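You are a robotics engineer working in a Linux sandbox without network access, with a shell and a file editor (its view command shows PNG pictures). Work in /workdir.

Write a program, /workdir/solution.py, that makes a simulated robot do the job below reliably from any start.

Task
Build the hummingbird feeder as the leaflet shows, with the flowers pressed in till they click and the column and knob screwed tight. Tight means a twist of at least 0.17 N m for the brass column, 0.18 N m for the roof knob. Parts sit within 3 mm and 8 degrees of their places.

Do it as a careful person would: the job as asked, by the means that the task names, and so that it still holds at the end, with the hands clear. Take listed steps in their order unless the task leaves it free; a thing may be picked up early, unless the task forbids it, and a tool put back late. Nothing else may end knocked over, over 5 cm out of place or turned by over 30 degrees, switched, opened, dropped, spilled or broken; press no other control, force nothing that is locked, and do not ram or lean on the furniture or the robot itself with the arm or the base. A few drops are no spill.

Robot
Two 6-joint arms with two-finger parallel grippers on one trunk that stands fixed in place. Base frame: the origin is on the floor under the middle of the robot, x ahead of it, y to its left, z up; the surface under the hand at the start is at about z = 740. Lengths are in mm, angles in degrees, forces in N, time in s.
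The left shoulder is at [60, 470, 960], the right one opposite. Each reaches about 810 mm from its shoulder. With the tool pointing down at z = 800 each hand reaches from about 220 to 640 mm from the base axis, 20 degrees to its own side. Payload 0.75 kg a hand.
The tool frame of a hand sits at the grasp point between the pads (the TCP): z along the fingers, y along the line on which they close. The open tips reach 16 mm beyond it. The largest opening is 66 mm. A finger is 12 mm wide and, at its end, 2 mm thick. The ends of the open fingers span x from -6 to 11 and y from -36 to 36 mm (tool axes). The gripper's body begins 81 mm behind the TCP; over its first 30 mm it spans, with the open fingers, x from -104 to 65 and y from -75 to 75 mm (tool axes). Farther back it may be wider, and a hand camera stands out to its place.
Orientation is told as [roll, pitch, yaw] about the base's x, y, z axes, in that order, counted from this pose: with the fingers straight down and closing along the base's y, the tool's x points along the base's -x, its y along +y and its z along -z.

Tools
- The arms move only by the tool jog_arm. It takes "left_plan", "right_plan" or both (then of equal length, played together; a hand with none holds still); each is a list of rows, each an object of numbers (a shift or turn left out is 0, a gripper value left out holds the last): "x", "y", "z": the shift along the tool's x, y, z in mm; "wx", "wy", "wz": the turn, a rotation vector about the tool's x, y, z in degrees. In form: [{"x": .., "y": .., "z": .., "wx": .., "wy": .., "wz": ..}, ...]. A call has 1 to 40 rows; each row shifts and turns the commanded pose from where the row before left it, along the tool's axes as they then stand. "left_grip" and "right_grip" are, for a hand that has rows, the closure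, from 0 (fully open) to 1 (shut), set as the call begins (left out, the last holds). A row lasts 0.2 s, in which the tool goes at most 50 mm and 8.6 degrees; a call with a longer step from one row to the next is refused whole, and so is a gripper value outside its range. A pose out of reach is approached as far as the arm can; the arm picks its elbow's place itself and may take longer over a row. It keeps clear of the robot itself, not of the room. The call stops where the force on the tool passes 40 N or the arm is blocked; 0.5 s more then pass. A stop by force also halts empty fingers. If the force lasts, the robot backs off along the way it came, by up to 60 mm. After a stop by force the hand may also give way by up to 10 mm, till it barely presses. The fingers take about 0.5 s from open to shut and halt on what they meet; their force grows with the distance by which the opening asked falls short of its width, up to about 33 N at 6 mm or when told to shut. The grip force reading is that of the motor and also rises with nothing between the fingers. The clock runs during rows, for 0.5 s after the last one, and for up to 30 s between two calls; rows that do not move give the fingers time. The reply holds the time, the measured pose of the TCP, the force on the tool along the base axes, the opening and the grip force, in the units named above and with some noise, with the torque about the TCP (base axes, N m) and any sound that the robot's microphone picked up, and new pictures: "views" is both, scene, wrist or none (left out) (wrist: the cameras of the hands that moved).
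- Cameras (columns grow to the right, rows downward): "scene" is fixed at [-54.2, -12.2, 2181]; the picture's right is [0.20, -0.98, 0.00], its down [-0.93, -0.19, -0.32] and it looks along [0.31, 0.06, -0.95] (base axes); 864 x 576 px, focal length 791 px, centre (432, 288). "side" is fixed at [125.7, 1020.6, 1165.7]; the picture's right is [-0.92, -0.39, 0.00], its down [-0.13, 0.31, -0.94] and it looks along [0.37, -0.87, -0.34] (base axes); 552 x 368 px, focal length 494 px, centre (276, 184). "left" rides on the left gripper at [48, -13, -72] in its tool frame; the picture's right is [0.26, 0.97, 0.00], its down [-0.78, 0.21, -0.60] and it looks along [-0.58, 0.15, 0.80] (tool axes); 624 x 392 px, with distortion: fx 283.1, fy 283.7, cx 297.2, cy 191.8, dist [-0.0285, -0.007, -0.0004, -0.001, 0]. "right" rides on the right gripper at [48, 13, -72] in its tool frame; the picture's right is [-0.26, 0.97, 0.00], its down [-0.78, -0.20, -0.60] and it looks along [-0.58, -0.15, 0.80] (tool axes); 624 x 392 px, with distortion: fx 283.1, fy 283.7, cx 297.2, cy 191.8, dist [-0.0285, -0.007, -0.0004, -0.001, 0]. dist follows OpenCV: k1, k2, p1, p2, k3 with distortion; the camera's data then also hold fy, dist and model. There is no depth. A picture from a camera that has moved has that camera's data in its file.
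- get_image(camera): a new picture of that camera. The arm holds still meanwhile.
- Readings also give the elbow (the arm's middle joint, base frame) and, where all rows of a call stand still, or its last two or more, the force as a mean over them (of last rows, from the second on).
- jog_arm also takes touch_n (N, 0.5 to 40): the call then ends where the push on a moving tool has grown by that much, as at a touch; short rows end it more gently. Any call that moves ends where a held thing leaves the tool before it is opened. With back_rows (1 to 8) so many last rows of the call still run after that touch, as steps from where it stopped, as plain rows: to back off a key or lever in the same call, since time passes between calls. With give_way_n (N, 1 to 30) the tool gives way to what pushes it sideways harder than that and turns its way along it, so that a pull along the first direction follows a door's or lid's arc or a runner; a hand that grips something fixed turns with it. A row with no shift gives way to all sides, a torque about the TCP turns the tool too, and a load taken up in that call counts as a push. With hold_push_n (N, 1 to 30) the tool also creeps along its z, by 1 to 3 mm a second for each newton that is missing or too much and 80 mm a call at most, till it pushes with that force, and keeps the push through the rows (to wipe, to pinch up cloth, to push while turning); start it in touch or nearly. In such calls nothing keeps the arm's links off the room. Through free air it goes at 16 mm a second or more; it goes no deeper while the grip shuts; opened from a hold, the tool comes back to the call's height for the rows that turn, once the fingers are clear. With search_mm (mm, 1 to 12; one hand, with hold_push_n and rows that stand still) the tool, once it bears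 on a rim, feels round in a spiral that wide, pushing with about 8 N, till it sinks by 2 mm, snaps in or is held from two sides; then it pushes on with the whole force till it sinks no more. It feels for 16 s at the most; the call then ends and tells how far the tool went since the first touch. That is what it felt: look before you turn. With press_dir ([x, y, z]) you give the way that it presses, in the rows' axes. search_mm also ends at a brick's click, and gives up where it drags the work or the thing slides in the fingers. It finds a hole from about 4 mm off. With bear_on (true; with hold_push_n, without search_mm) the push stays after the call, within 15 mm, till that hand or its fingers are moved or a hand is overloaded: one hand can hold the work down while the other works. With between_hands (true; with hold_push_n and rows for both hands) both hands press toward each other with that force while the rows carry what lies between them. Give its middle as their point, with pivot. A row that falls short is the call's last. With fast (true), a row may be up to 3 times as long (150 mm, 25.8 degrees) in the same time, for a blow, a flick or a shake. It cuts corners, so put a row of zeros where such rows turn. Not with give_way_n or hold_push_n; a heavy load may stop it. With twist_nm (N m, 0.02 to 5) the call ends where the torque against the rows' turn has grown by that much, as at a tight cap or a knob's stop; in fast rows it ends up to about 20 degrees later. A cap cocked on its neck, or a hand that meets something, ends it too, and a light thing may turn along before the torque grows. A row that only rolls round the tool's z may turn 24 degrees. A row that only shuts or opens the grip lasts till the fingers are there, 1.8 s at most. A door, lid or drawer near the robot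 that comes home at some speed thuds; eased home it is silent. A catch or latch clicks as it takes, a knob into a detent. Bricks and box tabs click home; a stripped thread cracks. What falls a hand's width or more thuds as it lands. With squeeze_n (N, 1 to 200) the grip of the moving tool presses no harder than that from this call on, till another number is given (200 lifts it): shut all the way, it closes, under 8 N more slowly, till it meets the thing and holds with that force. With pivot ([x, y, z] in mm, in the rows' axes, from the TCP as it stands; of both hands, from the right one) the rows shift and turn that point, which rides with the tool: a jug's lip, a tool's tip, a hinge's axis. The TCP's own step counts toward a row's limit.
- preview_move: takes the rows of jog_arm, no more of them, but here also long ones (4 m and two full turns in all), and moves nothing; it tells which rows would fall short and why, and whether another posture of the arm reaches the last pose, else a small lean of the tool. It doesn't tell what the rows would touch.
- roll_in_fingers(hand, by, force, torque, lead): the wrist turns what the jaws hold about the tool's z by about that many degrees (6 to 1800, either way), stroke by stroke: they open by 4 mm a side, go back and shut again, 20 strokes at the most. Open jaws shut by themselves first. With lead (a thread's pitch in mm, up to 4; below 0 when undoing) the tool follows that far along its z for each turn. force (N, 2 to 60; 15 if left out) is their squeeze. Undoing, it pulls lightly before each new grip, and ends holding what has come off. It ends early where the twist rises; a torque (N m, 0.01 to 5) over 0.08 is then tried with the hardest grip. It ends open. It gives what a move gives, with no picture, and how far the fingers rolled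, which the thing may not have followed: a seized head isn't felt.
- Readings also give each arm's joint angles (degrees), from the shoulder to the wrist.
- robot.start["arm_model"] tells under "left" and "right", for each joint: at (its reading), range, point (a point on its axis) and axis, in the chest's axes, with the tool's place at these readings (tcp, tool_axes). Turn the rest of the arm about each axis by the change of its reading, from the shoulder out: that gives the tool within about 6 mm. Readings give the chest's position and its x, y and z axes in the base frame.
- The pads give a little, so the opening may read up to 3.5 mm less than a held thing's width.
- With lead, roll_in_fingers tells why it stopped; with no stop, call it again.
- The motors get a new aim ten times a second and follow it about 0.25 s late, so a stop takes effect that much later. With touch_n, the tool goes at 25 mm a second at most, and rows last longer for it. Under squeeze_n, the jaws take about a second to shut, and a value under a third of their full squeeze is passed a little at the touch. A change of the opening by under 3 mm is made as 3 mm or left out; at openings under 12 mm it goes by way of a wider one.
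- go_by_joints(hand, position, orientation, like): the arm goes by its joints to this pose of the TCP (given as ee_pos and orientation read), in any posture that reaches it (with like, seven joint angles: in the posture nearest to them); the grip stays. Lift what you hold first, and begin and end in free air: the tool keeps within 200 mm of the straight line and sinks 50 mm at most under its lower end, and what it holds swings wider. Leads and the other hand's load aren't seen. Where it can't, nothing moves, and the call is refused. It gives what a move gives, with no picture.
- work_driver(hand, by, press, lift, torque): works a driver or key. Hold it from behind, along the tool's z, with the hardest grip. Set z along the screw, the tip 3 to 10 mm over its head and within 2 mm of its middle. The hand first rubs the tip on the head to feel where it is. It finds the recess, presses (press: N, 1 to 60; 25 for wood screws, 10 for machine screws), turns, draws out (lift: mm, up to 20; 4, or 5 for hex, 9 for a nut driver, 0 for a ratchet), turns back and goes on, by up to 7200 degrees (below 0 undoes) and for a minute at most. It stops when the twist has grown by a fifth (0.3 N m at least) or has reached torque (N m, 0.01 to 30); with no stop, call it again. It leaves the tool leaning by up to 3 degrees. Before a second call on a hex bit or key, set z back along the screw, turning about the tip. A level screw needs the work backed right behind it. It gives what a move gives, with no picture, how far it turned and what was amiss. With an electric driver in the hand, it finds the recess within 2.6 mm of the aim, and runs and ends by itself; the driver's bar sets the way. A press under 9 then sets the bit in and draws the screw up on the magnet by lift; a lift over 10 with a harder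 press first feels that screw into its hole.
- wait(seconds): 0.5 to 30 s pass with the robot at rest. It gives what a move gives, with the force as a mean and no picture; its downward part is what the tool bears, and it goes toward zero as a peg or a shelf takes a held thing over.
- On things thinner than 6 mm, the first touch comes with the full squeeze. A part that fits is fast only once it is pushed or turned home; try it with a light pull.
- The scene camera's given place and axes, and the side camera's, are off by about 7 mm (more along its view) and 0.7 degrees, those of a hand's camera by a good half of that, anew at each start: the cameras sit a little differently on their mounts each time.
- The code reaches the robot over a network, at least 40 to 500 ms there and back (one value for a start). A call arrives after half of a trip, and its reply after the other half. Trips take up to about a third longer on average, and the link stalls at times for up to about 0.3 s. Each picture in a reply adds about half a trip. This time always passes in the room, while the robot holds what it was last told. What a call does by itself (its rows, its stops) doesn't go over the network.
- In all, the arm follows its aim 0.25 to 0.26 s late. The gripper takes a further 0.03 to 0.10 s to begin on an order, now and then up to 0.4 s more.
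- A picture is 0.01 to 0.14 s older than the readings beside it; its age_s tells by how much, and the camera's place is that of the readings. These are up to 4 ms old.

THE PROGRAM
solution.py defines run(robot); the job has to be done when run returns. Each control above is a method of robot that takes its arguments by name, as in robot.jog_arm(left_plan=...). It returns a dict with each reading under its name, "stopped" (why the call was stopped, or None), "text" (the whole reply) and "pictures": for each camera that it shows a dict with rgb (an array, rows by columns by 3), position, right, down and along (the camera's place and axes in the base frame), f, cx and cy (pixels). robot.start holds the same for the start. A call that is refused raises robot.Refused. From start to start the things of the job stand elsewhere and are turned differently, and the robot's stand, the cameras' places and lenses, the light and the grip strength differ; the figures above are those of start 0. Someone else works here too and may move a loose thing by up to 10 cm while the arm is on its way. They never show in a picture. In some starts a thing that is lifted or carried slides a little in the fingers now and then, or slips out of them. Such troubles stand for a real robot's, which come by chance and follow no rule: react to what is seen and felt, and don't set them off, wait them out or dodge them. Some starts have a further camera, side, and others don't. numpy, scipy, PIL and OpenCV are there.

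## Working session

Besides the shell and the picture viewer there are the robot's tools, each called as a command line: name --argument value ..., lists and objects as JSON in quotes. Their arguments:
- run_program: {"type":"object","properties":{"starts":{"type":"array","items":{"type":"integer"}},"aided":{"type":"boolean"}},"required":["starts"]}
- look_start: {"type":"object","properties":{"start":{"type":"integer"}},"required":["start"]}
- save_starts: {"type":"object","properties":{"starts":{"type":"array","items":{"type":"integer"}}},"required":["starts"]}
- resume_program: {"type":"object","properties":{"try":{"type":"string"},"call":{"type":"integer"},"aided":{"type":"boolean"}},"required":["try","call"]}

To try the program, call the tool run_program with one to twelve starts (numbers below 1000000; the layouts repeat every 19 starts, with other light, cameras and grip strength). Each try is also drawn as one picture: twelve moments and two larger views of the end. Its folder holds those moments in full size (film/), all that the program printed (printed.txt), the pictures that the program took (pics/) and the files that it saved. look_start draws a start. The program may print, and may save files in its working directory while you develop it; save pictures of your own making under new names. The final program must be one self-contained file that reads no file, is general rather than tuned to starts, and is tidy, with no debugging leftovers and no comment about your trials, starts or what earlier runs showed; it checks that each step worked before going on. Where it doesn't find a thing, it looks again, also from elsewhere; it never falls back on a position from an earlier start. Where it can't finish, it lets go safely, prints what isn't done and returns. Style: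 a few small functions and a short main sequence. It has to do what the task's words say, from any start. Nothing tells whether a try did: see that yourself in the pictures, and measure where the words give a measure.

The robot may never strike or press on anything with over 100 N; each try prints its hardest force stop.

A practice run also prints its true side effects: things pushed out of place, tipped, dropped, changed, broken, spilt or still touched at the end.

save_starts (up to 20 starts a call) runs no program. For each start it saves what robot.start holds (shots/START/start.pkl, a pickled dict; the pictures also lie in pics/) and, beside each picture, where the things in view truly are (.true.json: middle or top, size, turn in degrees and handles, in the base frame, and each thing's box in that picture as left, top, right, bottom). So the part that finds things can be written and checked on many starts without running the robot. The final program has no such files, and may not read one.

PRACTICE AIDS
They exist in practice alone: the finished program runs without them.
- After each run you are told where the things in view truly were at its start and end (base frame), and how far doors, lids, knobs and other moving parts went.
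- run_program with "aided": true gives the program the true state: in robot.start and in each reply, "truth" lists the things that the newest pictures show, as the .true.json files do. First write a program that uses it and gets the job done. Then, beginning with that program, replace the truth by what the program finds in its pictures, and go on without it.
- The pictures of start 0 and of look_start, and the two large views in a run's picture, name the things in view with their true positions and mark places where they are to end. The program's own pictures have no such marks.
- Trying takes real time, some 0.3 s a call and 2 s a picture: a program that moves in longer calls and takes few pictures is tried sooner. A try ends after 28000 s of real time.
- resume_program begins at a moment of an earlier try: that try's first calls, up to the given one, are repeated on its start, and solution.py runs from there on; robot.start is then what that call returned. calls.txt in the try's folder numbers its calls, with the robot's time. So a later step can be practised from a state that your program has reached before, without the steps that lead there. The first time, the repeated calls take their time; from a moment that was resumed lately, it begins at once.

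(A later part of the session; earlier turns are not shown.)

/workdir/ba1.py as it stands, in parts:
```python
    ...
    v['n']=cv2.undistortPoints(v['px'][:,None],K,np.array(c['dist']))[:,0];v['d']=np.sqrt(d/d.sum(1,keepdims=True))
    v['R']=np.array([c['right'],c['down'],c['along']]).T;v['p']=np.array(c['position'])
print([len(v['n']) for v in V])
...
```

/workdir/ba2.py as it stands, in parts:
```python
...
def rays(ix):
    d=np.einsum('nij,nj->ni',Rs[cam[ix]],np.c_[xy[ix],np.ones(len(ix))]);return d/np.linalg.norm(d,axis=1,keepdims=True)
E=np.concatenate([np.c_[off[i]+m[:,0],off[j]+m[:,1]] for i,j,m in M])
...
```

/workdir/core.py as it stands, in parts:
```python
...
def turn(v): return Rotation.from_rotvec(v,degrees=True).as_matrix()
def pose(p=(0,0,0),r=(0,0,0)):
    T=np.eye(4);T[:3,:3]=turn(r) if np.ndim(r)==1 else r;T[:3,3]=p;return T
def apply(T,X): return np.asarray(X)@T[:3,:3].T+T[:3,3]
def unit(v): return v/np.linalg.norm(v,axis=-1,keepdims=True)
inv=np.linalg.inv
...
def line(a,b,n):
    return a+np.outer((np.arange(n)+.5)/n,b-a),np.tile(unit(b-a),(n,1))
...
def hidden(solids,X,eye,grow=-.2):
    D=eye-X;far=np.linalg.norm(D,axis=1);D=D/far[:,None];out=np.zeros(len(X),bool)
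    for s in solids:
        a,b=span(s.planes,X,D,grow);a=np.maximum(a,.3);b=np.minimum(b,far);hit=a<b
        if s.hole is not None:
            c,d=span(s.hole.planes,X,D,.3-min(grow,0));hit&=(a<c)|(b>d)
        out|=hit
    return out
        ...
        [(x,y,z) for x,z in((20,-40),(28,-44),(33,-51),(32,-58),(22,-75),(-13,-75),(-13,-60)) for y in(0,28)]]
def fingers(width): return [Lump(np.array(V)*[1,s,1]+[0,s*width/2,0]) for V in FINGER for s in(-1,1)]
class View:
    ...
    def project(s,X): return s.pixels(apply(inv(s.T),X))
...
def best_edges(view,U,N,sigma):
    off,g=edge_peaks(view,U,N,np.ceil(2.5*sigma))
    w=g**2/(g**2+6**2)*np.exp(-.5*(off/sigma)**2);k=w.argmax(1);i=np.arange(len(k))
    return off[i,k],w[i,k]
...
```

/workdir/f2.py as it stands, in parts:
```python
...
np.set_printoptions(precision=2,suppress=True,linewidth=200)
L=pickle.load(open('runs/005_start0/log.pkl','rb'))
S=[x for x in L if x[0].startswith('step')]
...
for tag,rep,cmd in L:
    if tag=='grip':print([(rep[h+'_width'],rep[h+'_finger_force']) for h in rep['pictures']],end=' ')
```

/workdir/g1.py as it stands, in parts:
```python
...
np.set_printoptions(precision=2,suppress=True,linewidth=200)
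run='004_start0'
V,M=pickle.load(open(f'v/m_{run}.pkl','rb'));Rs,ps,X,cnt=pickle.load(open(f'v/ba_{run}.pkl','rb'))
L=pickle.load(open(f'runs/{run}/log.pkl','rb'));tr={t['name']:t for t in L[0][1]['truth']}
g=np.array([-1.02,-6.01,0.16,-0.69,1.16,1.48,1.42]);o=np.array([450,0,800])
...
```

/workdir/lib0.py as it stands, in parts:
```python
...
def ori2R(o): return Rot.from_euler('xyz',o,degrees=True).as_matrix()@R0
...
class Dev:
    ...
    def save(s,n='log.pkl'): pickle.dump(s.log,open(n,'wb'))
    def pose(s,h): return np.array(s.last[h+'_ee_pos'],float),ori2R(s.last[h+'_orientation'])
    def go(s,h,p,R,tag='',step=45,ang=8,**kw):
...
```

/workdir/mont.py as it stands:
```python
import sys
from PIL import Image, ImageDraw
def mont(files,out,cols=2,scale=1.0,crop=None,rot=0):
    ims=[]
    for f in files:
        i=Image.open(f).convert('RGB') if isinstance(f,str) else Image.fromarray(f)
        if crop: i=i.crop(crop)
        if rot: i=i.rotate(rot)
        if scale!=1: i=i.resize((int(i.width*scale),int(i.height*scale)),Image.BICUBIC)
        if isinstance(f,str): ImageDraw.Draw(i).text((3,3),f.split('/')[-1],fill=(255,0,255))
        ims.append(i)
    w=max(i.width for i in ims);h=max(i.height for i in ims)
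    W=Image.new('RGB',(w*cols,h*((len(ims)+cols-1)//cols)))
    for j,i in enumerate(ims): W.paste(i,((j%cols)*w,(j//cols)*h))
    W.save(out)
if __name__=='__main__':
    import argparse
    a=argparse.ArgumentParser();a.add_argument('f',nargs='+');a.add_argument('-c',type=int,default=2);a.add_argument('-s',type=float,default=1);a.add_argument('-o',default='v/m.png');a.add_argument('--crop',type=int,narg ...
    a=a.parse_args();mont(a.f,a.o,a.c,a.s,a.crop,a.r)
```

```bash
cd /workdir; cat > fing2.py <<'E'
from core import *
import lib0,pickle
from mont import mont
from scipy.optimize import least_squares
np.set_printoptions(precision=2,suppress=True,linewidth=200)
MT={('0','left'):[1.46,-4.61,.36,-.08,.1,1.02],('0','right'):[1.88,-3.19,-.47,.19,.19,.26],('3','left'):[5.26,.52,-1.98,.05,-.26,-.42],('3','right'):[.06,-4.92,4.95,-.1,.13,-.06],('15','left'):[-.12,-.69,-.46,-.16,-.11,-1.46],('15','right'):[-3.34,.27,4.89,-.09,-.35,-1.61]}
keys=list(MT);obs=[];MM={}
for s,h in keys:
    L=pickle.load(open(f'runs/004_start{s}/log.pkl','rb'));R=[r for t,r,c in L if t=='cal' and h in r['pictures']]
    Ts=[inv(pose(r[h+'_ee_pos'],lib0.ori2R(r[h+'_orientation'])))@pose(r['pictures'][h]['position'],np.array([r['pictures'][h][k] for k in('right','down','along')]).T) for r in R]
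    p=np.mean([T[:3,3] for T in Ts],0);Rm=Rotation.from_matrix([T[:3,:3] for T in Ts]).mean().as_matrix();m=np.array(MT[s,h])
    MM[s,h]=pose(p+m[:3],turn(m[3:])@Rm);print(s,h,p)
    obs.append((keys.index((s,h)),65.9,View({**R[0]['pictures'][h],'rgb':np.median([r['pictures'][h]['rgb'] for r in R],0).astype(np.uint8)})))
for t,r,c in pickle.load(open('runs/005_start0/log.pkl','rb')):
    if t=='grip':
        for h in r['pictures']:
            if 20<r[h+'_width']<60: obs.append((keys.index(('0',h)),r[h+'_width'],View(r['pictures'][h])))
def lines(x):
    return [([x[0],x[1],14],[x[2],x[3],-25]),([7.5,x[4],x[5]],[0,x[6],x[7]]),([x[8],x[9],12],[x[10],x[11],-45])]
x=np.r_[8.6,1.8,17,17, 0,15,0,14.2, -.8,0,-9,0, -1.6,-.2,0,0,0,0,np.zeros(36)]
def proj(x,k,w,v):
    v.T=pose(r=[0,0,x[12+k]])@MM[keys[k]]@pose(x[18+6*k:21+6*k],x[21+6*k:24+6*k]/5);X=[];T=[]
    for s in(-1,1):
        for (a,b),n in zip(lines(x),(14,4,14)):
            p,t=line(np.array(a)*[1,s,1]+[0,s*w/2,0],np.array(b)*[1,s,1]+[0,s*w/2,0],n);X.append(p);T.append(t)
    X=np.concatenate(X);T=np.concatenate(T);U=v.project(X);t=unit(v.project(X+.1*T)-U)
    return U,np.c_[-t[:,1],t[:,0]]
for sg in(8,5,4,3,2,1.5,1,1):
    tg=[]
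    for k,w,v in obs:
        U,N=proj(x,k,w,v);off,wt=best_edges(v,U,N,sg);wt*=((U>4)&(U<v.size-5)).all(1);tg.append((U+off[:,None]*N,N,np.sqrt(wt)))
    f=lambda x:np.concatenate([((proj(x,k,w,v)[0]-U)*N).sum(1)*wt for (k,w,v),(U,N,wt) in zip(obs,tg)]+[x[18:]*2])
    s=least_squares(f,x,loss='soft_l1',f_scale=.5);x=s.x;print(sg,np.std(s.fun).round(2),x[:18])
print(x[18:].reshape(6,6))
ims=[]
for k,w,v in obs[:2]+obs[7:8]+obs[10:11]:
    im=(255*(v.rgb/255)**.6).astype(np.uint8)
    for u in proj(x,k,w,v)[0]: cv2.circle(im,tuple((u*16).astype(int)),12,(0,255,255),-1,cv2.LINE_AA,4)
    g=np.stack(np.meshgrid(np.arange(624),np.arange(392)),-1).reshape(-1,2)
    D=np.c_[(g-v.K[:2,2])/283.4,np.ones(len(g))]*300
    m=hidden(fingers(w),apply(v.T,D),v.T[:3,3],0).reshape(392,624).astype(np.uint8)
    im[(cv2.dilate(m,np.ones((2,2)))-m)>0]=(255,0,255);ims.append(im)
mont(ims,'v/a.png',scale=1.3)
E
python3 fing2.py
```

```text
0 left [ 48.42 -11.96 -72.7 ]
0 right [ 47.97  12.54 -71.65]
3 left [ 48.33 -13.53 -72.67]
3 right [ 48.68  12.92 -71.9 ]
15 left [ 48.28 -12.22 -72.58]
15 right [ 48.05  12.59 -71.88]
8 2.38 [  8.45   2.66  16.5   19.17   0.08  15.97  -0.17  15.34  -2.49   0.16 -19.02   3.96  -1.22   0.02   0.24   0.08   1.76   1.37]
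5 0.54 [  8.46   2.75  16.39  19.58   0.05  15.84  -0.11  15.47  -2.62   0.21 -22.76   5.72  -1.14  -0.03   0.23   0.11   1.82   1.4 ]
4 0.43 [  8.44   2.83  16.34  19.69   0.08  15.94  -0.09  15.52  -2.78   0.29 -23.21   5.95  -1.12  -0.02   0.24   0.11   1.82   1.4 ]
3 0.34 [  8.45   2.79  16.34  19.71   0.07  15.92  -0.09  15.52  -2.71   0.25 -23.2    5.96  -1.13  -0.02   0.24   0.11   1.83   1.4 ]
2 0.31 [  8.46   2.78  16.34  19.7    0.07  15.92  -0.1   15.49  -2.67   0.23 -23.17   5.94  -1.14  -0.03   0.25   0.11   1.83   1.4 ]
1.5 0.28 [  8.46   2.76  16.34  19.69   0.06  15.89  -0.11  15.47  -2.61   0.2  -23.14   5.93  -1.14  -0.03   0.25   0.11   1.83   1.4 ]
1 0.23 [  8.46   2.74  16.35  19.67   0.04  15.83  -0.12  15.43  -2.55   0.17 -23.09   5.91  -1.16  -0.03   0.25   0.11   1.84   1.4 ]
1 0.23 [  8.46   2.74  16.35  19.67   0.04  15.82  -0.13  15.41  -2.54   0.17 -23.08   5.91  -1.16  -0.03   0.25   0.11   1.85   1.4 ]
[[-0.17 -0.15  0.34  0.23 -0.07 -0.01]
 [-0.06 -0.04  0.12 -0.07 -0.47 -0.19]
 [-0.03 -0.03 -0.08  0.1   0.    0.01]
 [-0.06  0.24 -0.3  -0.12 -0.12 -0.07]
 [-0.11  0.02 -0.36 -0.15  0.02  0.04]
 [-0.15  0.    0.22 -0.07 -0.03  0.01]]
```

View /workdir/v/a.png

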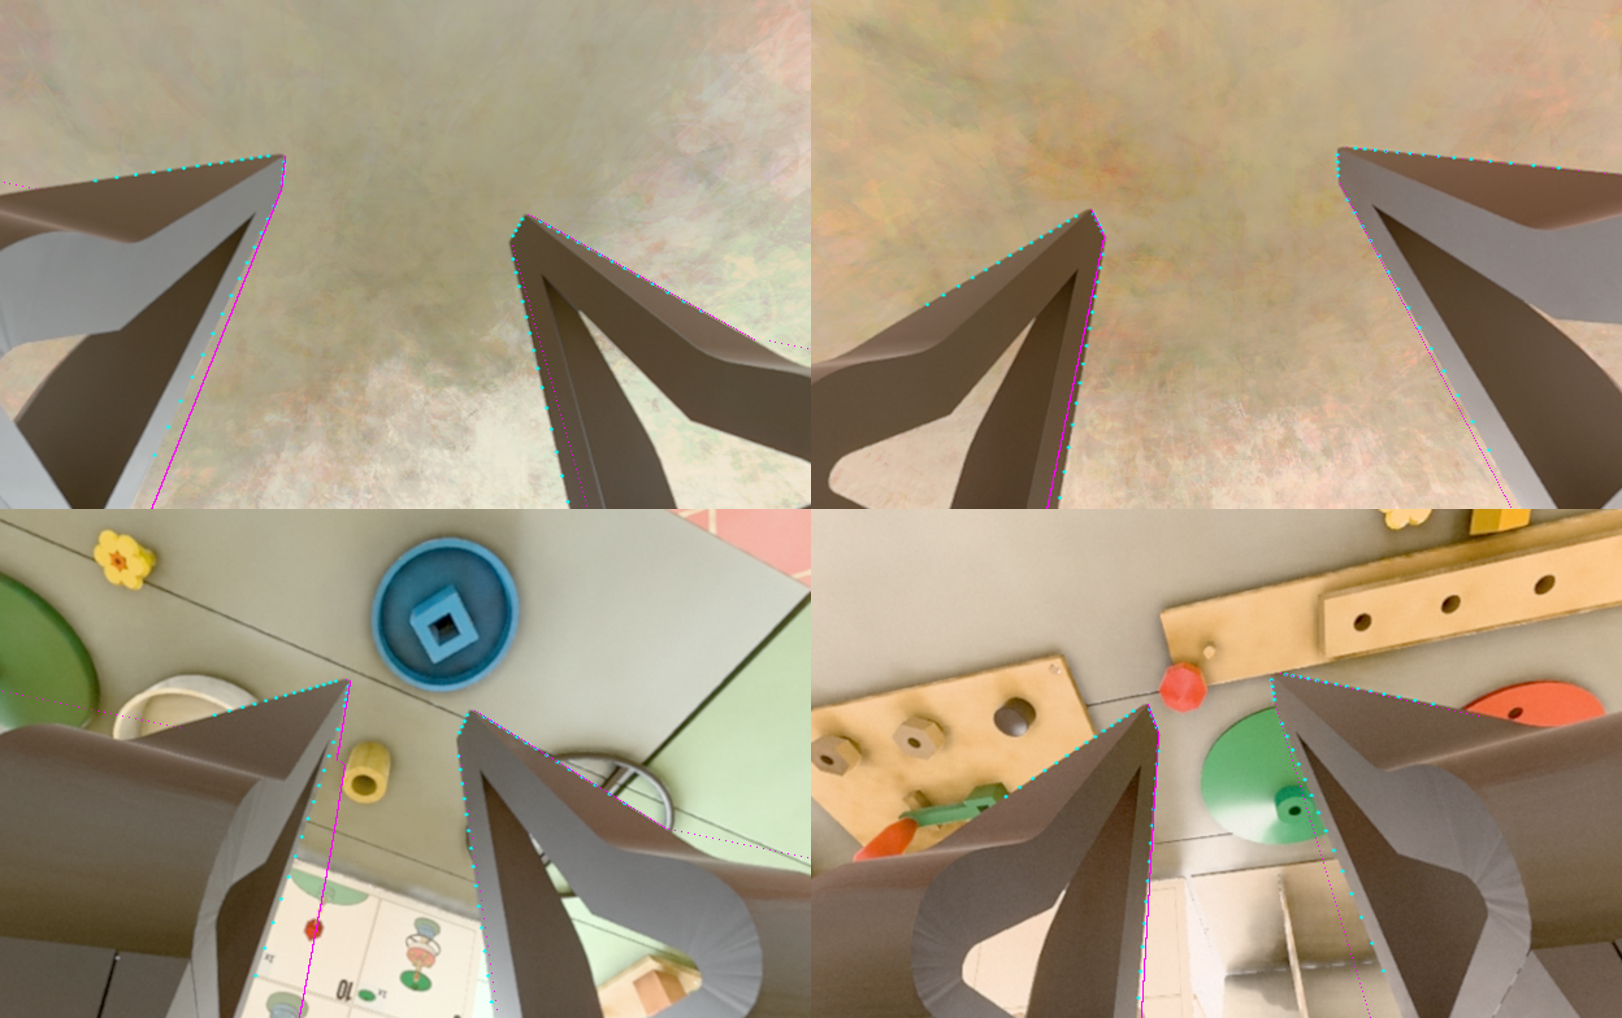

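```bash
cd /workdir
python3 - <<'E'
s=open('/workdir/core.py').read()
a=s.index('FINGER=');b=s.index('def fingers')
s=s[:a]+'''FINGER=[[(8,0,16),(8,2,16),(-1,0,16),(-1,2,16),(19.5,5.5,-40),(19.5,26.5,-40),(-29,7.6,-62),(-29,30,-62)],
        [(x,y,z) for x,z in((20,-40),(27,-44),(31,-51),(31,-58),(22,-80),(-20,-80),(-20,-60)) for y in(6.5,36)]]
'''+s[b:]
open('/workdir/core.py','w').write(s)
E
cat > arm.py <<'E'
from core import *
import itertools
from scipy.sparse import coo_matrix
from scipy.sparse.csgraph import connected_components
ELBOW=np.array([59.55,0,300]);UPPER=np.linalg.norm(ELBOW);FORE=300.;HAND=199.8
DOWN=np.diag([-1.,1,-1])
def rz(a): c,s=np.cos(np.radians(a)),np.sin(np.radians(a));return np.array([[c,-s,0],[s,c,0],[0,0,1]])
def ry(a): c,s=np.cos(np.radians(a)),np.sin(np.radians(a));return np.array([[c,0,s],[0,1,0],[-s,0,c]])
def rotvec(R): return Rotation.from_matrix(R[:3,:3]).as_rotvec(degrees=True)
def wrap(a,period=360): return (a+period/2)%period-period/2
def forward(base,q):
    A=rz(q[0])@ry(q[1]);B=A@ry(q[2]);R=B@rz(q[3])@ry(q[4])@rz(q[5])
    return pose(base+A@ELBOW+FORE*B[:,2]+HAND*R[:,2],R)
def backward(base,T):
    w=T[:3,3]-HAND*T[:3,2]-base;d=np.linalg.norm(w);rake=np.arctan2(ELBOW[0],ELBOW[2])
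    a=np.arccos(min(1,(UPPER**2+d*d-FORE**2)/(2*UPPER*d)));b=np.arccos(min(1,(d*d-UPPER**2-FORE**2)/(2*UPPER*FORE)))
    q=np.degrees([np.arctan2(w[1],w[0]),np.arctan2(np.hypot(w[0],w[1]),w[2])-a-rake,b+rake])
    M=(rz(q[0])@ry(q[1]+q[2])).T@T[:3,:3]
    return np.r_[q,np.degrees([np.arctan2(M[1,2],M[0,2]),np.arccos(np.clip(M[2,2],-1,1)),np.arctan2(M[2,1],-M[2,0])])]
def read_pose(rep,h): return pose(rep[h+'_ee_pos'],Rotation.from_euler('xyz',rep[h+'_orientation'],degrees=True).as_matrix()@DOWN)
def camera_pose(pic): return pose(pic['position'],Rotation.from_matrix(np.array([pic['right'],pic['down'],pic['along']]).T).as_matrix())
SPREAD=np.array([1.2,.4,.4,3.5,2,3, 3,3,3,.35,.35,.35, 3,3,3])
class Model:
    def __init__(s,h,start):
        s.h=h;s.shoulder=np.array([60,470 if h=='left' else -470,960.]);s.errors=np.zeros(15)
        s.mount0=inv(read_pose(start,h))@camera_pose(start['pictures'][h])
    def tool(s,q): return forward(s.shoulder+s.errors[12:],q+s.errors[:6])
    def mount(s): return s.mount0@pose(s.errors[6:9],s.errors[9:12])
    def solve(s,T): return backward(s.shoulder+s.errors[12:],T)-s.errors[:6]
    def view(s,rep):
        v=View(rep['pictures'][s.h]);v.arm=s;v.q=backward(s.shoulder,camera_pose(rep['pictures'][s.h])@inv(s.mount0));v.width=rep[s.h+'_width'];place(v);return v
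def place(v):
    tool=v.arm.tool(v.q);v.T=tool@v.arm.mount();v.blockers=[(fingers(v.width),tool)]
def rays(v,U): return unit(np.c_[(U-v.K[:2,2])/v.K[[0,1],[0,1]],np.ones(len(U))])
def features(v):
    keys,d=cv2.SIFT_create(contrastThreshold=.02).detectAndCompute(cv2.cvtColor(v.rgb,cv2.COLOR_RGB2GRAY),None)
    D=rays(v,np.array([k.pt for k in keys])-.25);S,T=v.blockers[0];M=inv(T)@v.T
    ok=~hidden(S,apply(M,300*D),M[:3,3],grow=4)
    return D[ok],np.sqrt(d/d.sum(1,keepdims=True))[ok]
def match(a,b):
    S=a@b.T;j=S.argmax(1);two=np.partition(S,-2,axis=1)[:,-2:]
    i=np.flatnonzero((S.argmax(0)[j]==np.arange(len(a)))&(1-two[:,1]<.6*(1-two[:,0])))
    return np.c_[i,j[i]]
FINGER_EDGES=[((8.46,2.74,14),(16.35,19.67,-25),14),((7.5,0,15.8),(0,-.1,15.4),4),((-2.54,.17,12),(-23.08,5.91,-45),14)]
def finger_edges(width):
    L=[line(np.multiply(a,[1,s,1]),np.multiply(b,[1,s,1]),n) for a,b,n in FINGER_EDGES for s in(-1,1)]
    X,T=(np.concatenate(x) for x in zip(*L));side=np.concatenate([[s]*n for a,b,n in FINGER_EDGES for s in(-1,1)])
    return X+np.outer(side,[0,width/2,0]),T
def descend(residuals,x,spread,scale,steps=1):
    """robust Gauss-Newton"""
    for _ in range(steps):
        r=residuals(x);J=np.array([residuals(x+.01*e)-r for e in np.eye(len(x))]).T/.01
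        w=1/(scale**2+r**2)
        x=x-np.linalg.solve(J.T@(J*w[:,None])+np.diag(spread**-2.),J.T@(w*r)+x/spread**2)
    return x
def calibrate(arms,views,tracks=True,fing=True):
    F=[features(v) for v in views];first=np.cumsum([0]+[len(f[0]) for f in F]);D=np.concatenate([f[0] for f in F])
    cam=np.repeat(np.arange(len(views)),np.diff(first))
    P=[m+first[[i,j]] for i,j in itertools.combinations(range(len(views)),2) if len(m:=match(F[i][1],F[j][1]))>=15]
    P=np.concatenate(P)
    def sight(x):
        for a,e in zip(arms,x.reshape(2,-1)): a.errors=e
        T=np.array([v.arm.tool(v.q)@v.arm.mount() for v in views])
        return T[cam,:3,3],np.einsum('nij,nj->ni',T[cam,:3,:3],D)
    def epipolar(x):
        C,R=sight(x);t=C[P[:,1]]-C[P[:,0]];a,b=np.cross(t,R[P[:,0]]),np.cross(t,R[P[:,1]])
        return 283*(a*R[P[:,1]]).sum(1)/np.sqrt((a*a+b*b).sum(1))
    x=np.zeros(30);spread=np.tile(SPREAD,2)
    for scale in(30,20,12,8,5,3,2,1): x=descend(epipolar,x,spread,scale,2)
    good=P[np.abs(epipolar(x))<1];print(len(P),len(good),end=' ')
    label=connected_components(coo_matrix((np.ones(len(good)),good.T),(len(D),)*2),directed=False)[1]
    use=np.flatnonzero(np.bincount(label)[label]>=3);track=np.unique(label[use],return_inverse=True)[1]
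    def bundle(x):
        C,R=(a[use] for a in sight(x));Q=np.eye(3)-R[:,:,None]*R[:,None];S=coo_matrix((np.ones(len(use)),(track,np.arange(len(use))))).tocsr()
        X=np.linalg.solve((S@Q.reshape(-1,9)).reshape(-1,3,3)+1e-9*np.eye(3),(S@np.einsum('nij,nj->ni',Q,C))[...,None])[...,0]
        return 283*np.cross(unit(X[track]-C),R).ravel()
    still=[]
    for a in arms:
        own=[v for v in views if v.arm is a];m=View.__new__(View);m.__dict__.update(own[0].__dict__);m.tone=np.median([v.tone for v in own],0);still.append(m)
    X,T=finger_edges(66)
    for sg in(8,5,3,2,1,1):
        sight(x);tg=[]
        for m in still:
            m.T=m.arm.mount();U=m.project(X);t=unit(m.project(X+.1*T)-U);N=np.c_[-t[:,1],t[:,0]];off,w=best_edges(m,U,N,sg);tg.append((U+off[:,None]*N,N))
        def both(x):
            r=[bundle(x) if tracks else epipolar(x)]
            for m,(U,N) in zip(still,tg):
                m.T=m.arm.mount();r.append(((m.project(X)-U)*N).sum(1)*fing/sg)
            return np.concatenate(r)
        x=descend(both,x,spread,.5,1)
    r=both(x);print(len(use),np.median(np.abs(r[:-128])).round(2),np.median(np.abs(r[-128:])).round(2))
    for v in views: place(v)
    return x
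E
cat > c1.py <<'E'
from arm import *
import pickle,time
np.set_printoptions(precision=2,suppress=True,linewidth=200)
for run in('004_start0','004_start3','004_start15'):
    L=pickle.load(open(f'runs/{run}/log.pkl','rb'));arms=[Model(h,L[0][1]) for h in('left','right')]
    allv=[a.view(r) for a in arms for t,r,c in L if t=='cal' and a.h in r['pictures']]
    Rs,ps,X,cnt=pickle.load(open(f'v/ba_{run}.pkl','rb'))
    hi=[[v for v in allv if v.arm is a and v.arm.tool(v.q)[2,3]>900] for a in arms];print([len(h) for h in hi])
    for sub,kw in((slice(0,8),{}),(slice(0,8),dict(tracks=False)),(slice(-8,None),{}),(slice(0,None),{})):
        for a in arms:a.errors=np.zeros(15)
        for v in allv:place(v)
        t=time.time();x=calibrate(arms,hi[0][sub]+hi[1][sub],**kw)
        for v in allv:place(v)
        k=cnt>70;A=np.array([v.T[:3,3] for v in allv])[k];B=ps[k];Rm=Rotation.from_matrix(np.array([v.T[:3,:3] for v in allv])[k]@np.swapaxes(Rs[k],1,2))
        Rg=Rm.mean();B2=Rg.apply(B-B.mean(0));sc=((A-A.mean(0))*B2).sum()/(B2**2).sum()
        print('  ',round(time.time()-t),'s scale',round(sc,4),'pos',(A-A.mean(0)-sc*B2).std(0),'rot',(Rm*Rg.inv()).as_rotvec(degrees=True).std(0),'g',Rg.as_rotvec(degrees=True));print('     ',x[:15]);print('     ',x[15:])
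E
python3 c1.py
```

```text
[26, 24]
4112 2120 1294 0.13 0.2
   5 s scale 1.0131 pos [0.58 0.89 0.77] rot [0.15 0.12 0.17] g [-0.76  1.06  1.14]
      [ 1.71 -0.18 -0.49 -7.01 -1.43 -1.39 -5.17 -3.08 -1.19  0.04  0.25  0.02  0.64  0.51  0.97]
      [-1.   -0.13 -0.31 -0.04  2.1  -2.61 -4.18 -0.98 -0.98  0.03 -0.26  0.04 -0.64 -0.51 -0.98]
4112 2120 1294 0.79 0.19
   4 s scale 1.0121 pos [0.63 0.98 1.41] rot [0.2  0.19 0.19] g [-0.87  1.17  1.22]
      [ 1.77 -0.26 -0.45 -7.04 -1.39 -1.45 -5.06 -3.11 -1.12  0.04  0.2   0.01  0.3   0.15 -1.31]
      [-0.98  0.15 -0.29 -0.05  2.   -2.61 -4.24 -0.8  -1.06  0.13 -0.24  0.01 -0.3  -0.15  1.31]
4024 1812 1205 0.13 0.29
   3 s scale 1.0124 pos [1.05 0.78 1.26] rot [0.12 0.15 0.11] g [-0.98  1.32  1.08]
      [ 1.59 -0.56 -0.15 -7.18 -1.27 -0.82 -2.64 -0.72 -2.07  0.19  0.21 -0.63  1.57 -0.11 -0.49]
      [-0.95 -0.02 -0.29 -0.06  2.12 -2.61 -4.2  -0.98 -1.01 -0.01 -0.27  0.02 -1.57  0.11  0.49]
42998 21428 9127 0.24 0.4
   16 s scale 1.0152 pos [0.3  0.47 0.56] rot [0.11 0.07 0.1 ] g [-0.77  1.2   1.86]
      [ 2.31 -0.03 -0.45 -7.03 -1.45 -2.35 -3.76 -2.36 -1.73  0.08 -0.42  0.66 -5.08  1.66  1.56]
      [-0.18 -0.21 -0.21 -0.    2.05 -2.61 -4.21 -1.05 -0.41  0.06 -0.26  0.02  5.08 -1.67 -1.55]
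[24, 23]
3603 1691 1069 0.12 0.14
   4 s scale 1.0259 pos [0.59 0.6  0.59] rot [0.07 0.07 0.06] g [0.02 0.36 0.72]
      [ 0.19 -0.17 -0.13 -2.47 -1.37  0.91  1.86 -2.16 -4.77 -0.2  -0.02 -0.12 -0.81  2.36  0.37]
      [-0.9  -0.23 -0.12  1.28  1.89 -4.22 -4.65 -1.64  4.04  0.17  0.06  0.    0.81 -2.36 -0.37]
3603 1691 1069 1.65 0.2
   3 s scale 1.0261 pos [0.69 0.68 0.61] rot [0.09 0.08 0.07] g [-0.01  0.38  0.61]
      [ 0.07 -0.17 -0.05 -2.47 -1.42  0.9   1.91 -2.13 -4.88 -0.21 -0.04 -0.12 -0.35  2.39  1.07]
      [-0.99 -0.14 -0.24  1.3   2.1  -4.58 -3.6  -1.48  2.38  0.01 -0.25  0.26  0.35 -2.39 -1.06]
3891 1710 1070 0.13 0.14
   4 s scale 1.0251 pos [0.37 0.61 0.65] rot [0.09 0.07 0.05] g [-0.03  0.34  0.62]
      [ 0.08 -0.42  0.08 -2.47 -1.47  0.91  1.74 -1.98 -5.06 -0.14 -0.01 -0.17 -0.08  1.31 -0.63]
      [-1.14 -0.34  0.12  1.25  1.87 -4.28 -4.73 -1.71  4.19  0.13  0.1  -0.01  0.08 -1.31  0.63]
35571 17107 8372 0.22 0.39
   13 s scale 1.0252 pos [0.34 0.46 0.55] rot [0.07 0.06 0.05] g [-0.01  0.37  1.22]
      [ 0.69 -0.19 -0.06 -2.47 -1.43  0.68  2.13 -2.25 -5.38 -0.21 -0.16  0.04 -5.11  1.68 -0.17]
      [-0.45 -0.22 -0.03  1.27  1.88 -4.18 -4.8  -1.82  4.31  0.13  0.12 -0.05  5.08 -1.68  0.21]
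[25, 27]
3679 2052 1286 0.13 0.22
   4 s scale 0.9983 pos [0.75 0.82 0.51] rot [0.12 0.1  0.15] g [ 0.2  -0.    0.95]
      [-0.7   0.02  0.02  1.92  1.35 -3.74  1.12 -0.06 -0.52 -0.19 -0.03  0.16 -0.29  0.24 -2.15]
      [ 0.55  0.53 -0.31 -1.56  1.4  -2.24  1.88 -0.41  6.13 -0.21  0.26 -0.06  0.29 -0.24  2.15]
3679 2052 1286 0.57 0.23
   3 s scale 1.0019 pos [1.09 1.45 0.62] rot [0.22 0.1  0.31] g [ 0.18 -0.1   0.88]
      [-0.9  -0.18  0.02  1.9   1.43 -3.76  1.33 -0.16 -0.09 -0.23 -0.08  0.16 -0.1   2.14 -2.15]
      [ 0.66  0.4  -0.32 -1.53  1.45 -2.24  1.84 -0.55  6.26 -0.29  0.27 -0.06  0.1  -2.14  2.16]
4014 1754 1068 0.14 0.3
   3 s scale 1.0002 pos [1.41 1.1  0.88] rot [0.22 0.19 0.23] g [0.16 0.06 0.89]
      [-0.56  0.25 -0.2   1.88  1.51 -2.39  2.76 -1.21 -0.68 -0.36  0.41 -0.84 -1.08 -0.36 -0.95]
      [ 0.68  0.35 -0.25 -1.53  1.61 -2.22  2.04 -0.55  6.02 -0.38  0.23  0.03  1.08  0.36  0.95]
43228 21641 9764 0.22 0.44
   15 s scale 0.9956 pos [0.37 0.51 0.51] rot [0.07 0.09 0.05] g [0.23 0.09 1.05]
      [-0.48  0.21 -0.03  1.91  1.33 -3.88  1.37 -0.03 -0.38 -0.18 -0.12  0.3  -1.04 -0.86 -1.44]
      [ 0.58  0.53 -0.27 -1.53  1.49 -2.9   2.92  0.06  6.09 -0.26 -0.2   0.52  1.04  0.86  1.43]
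```

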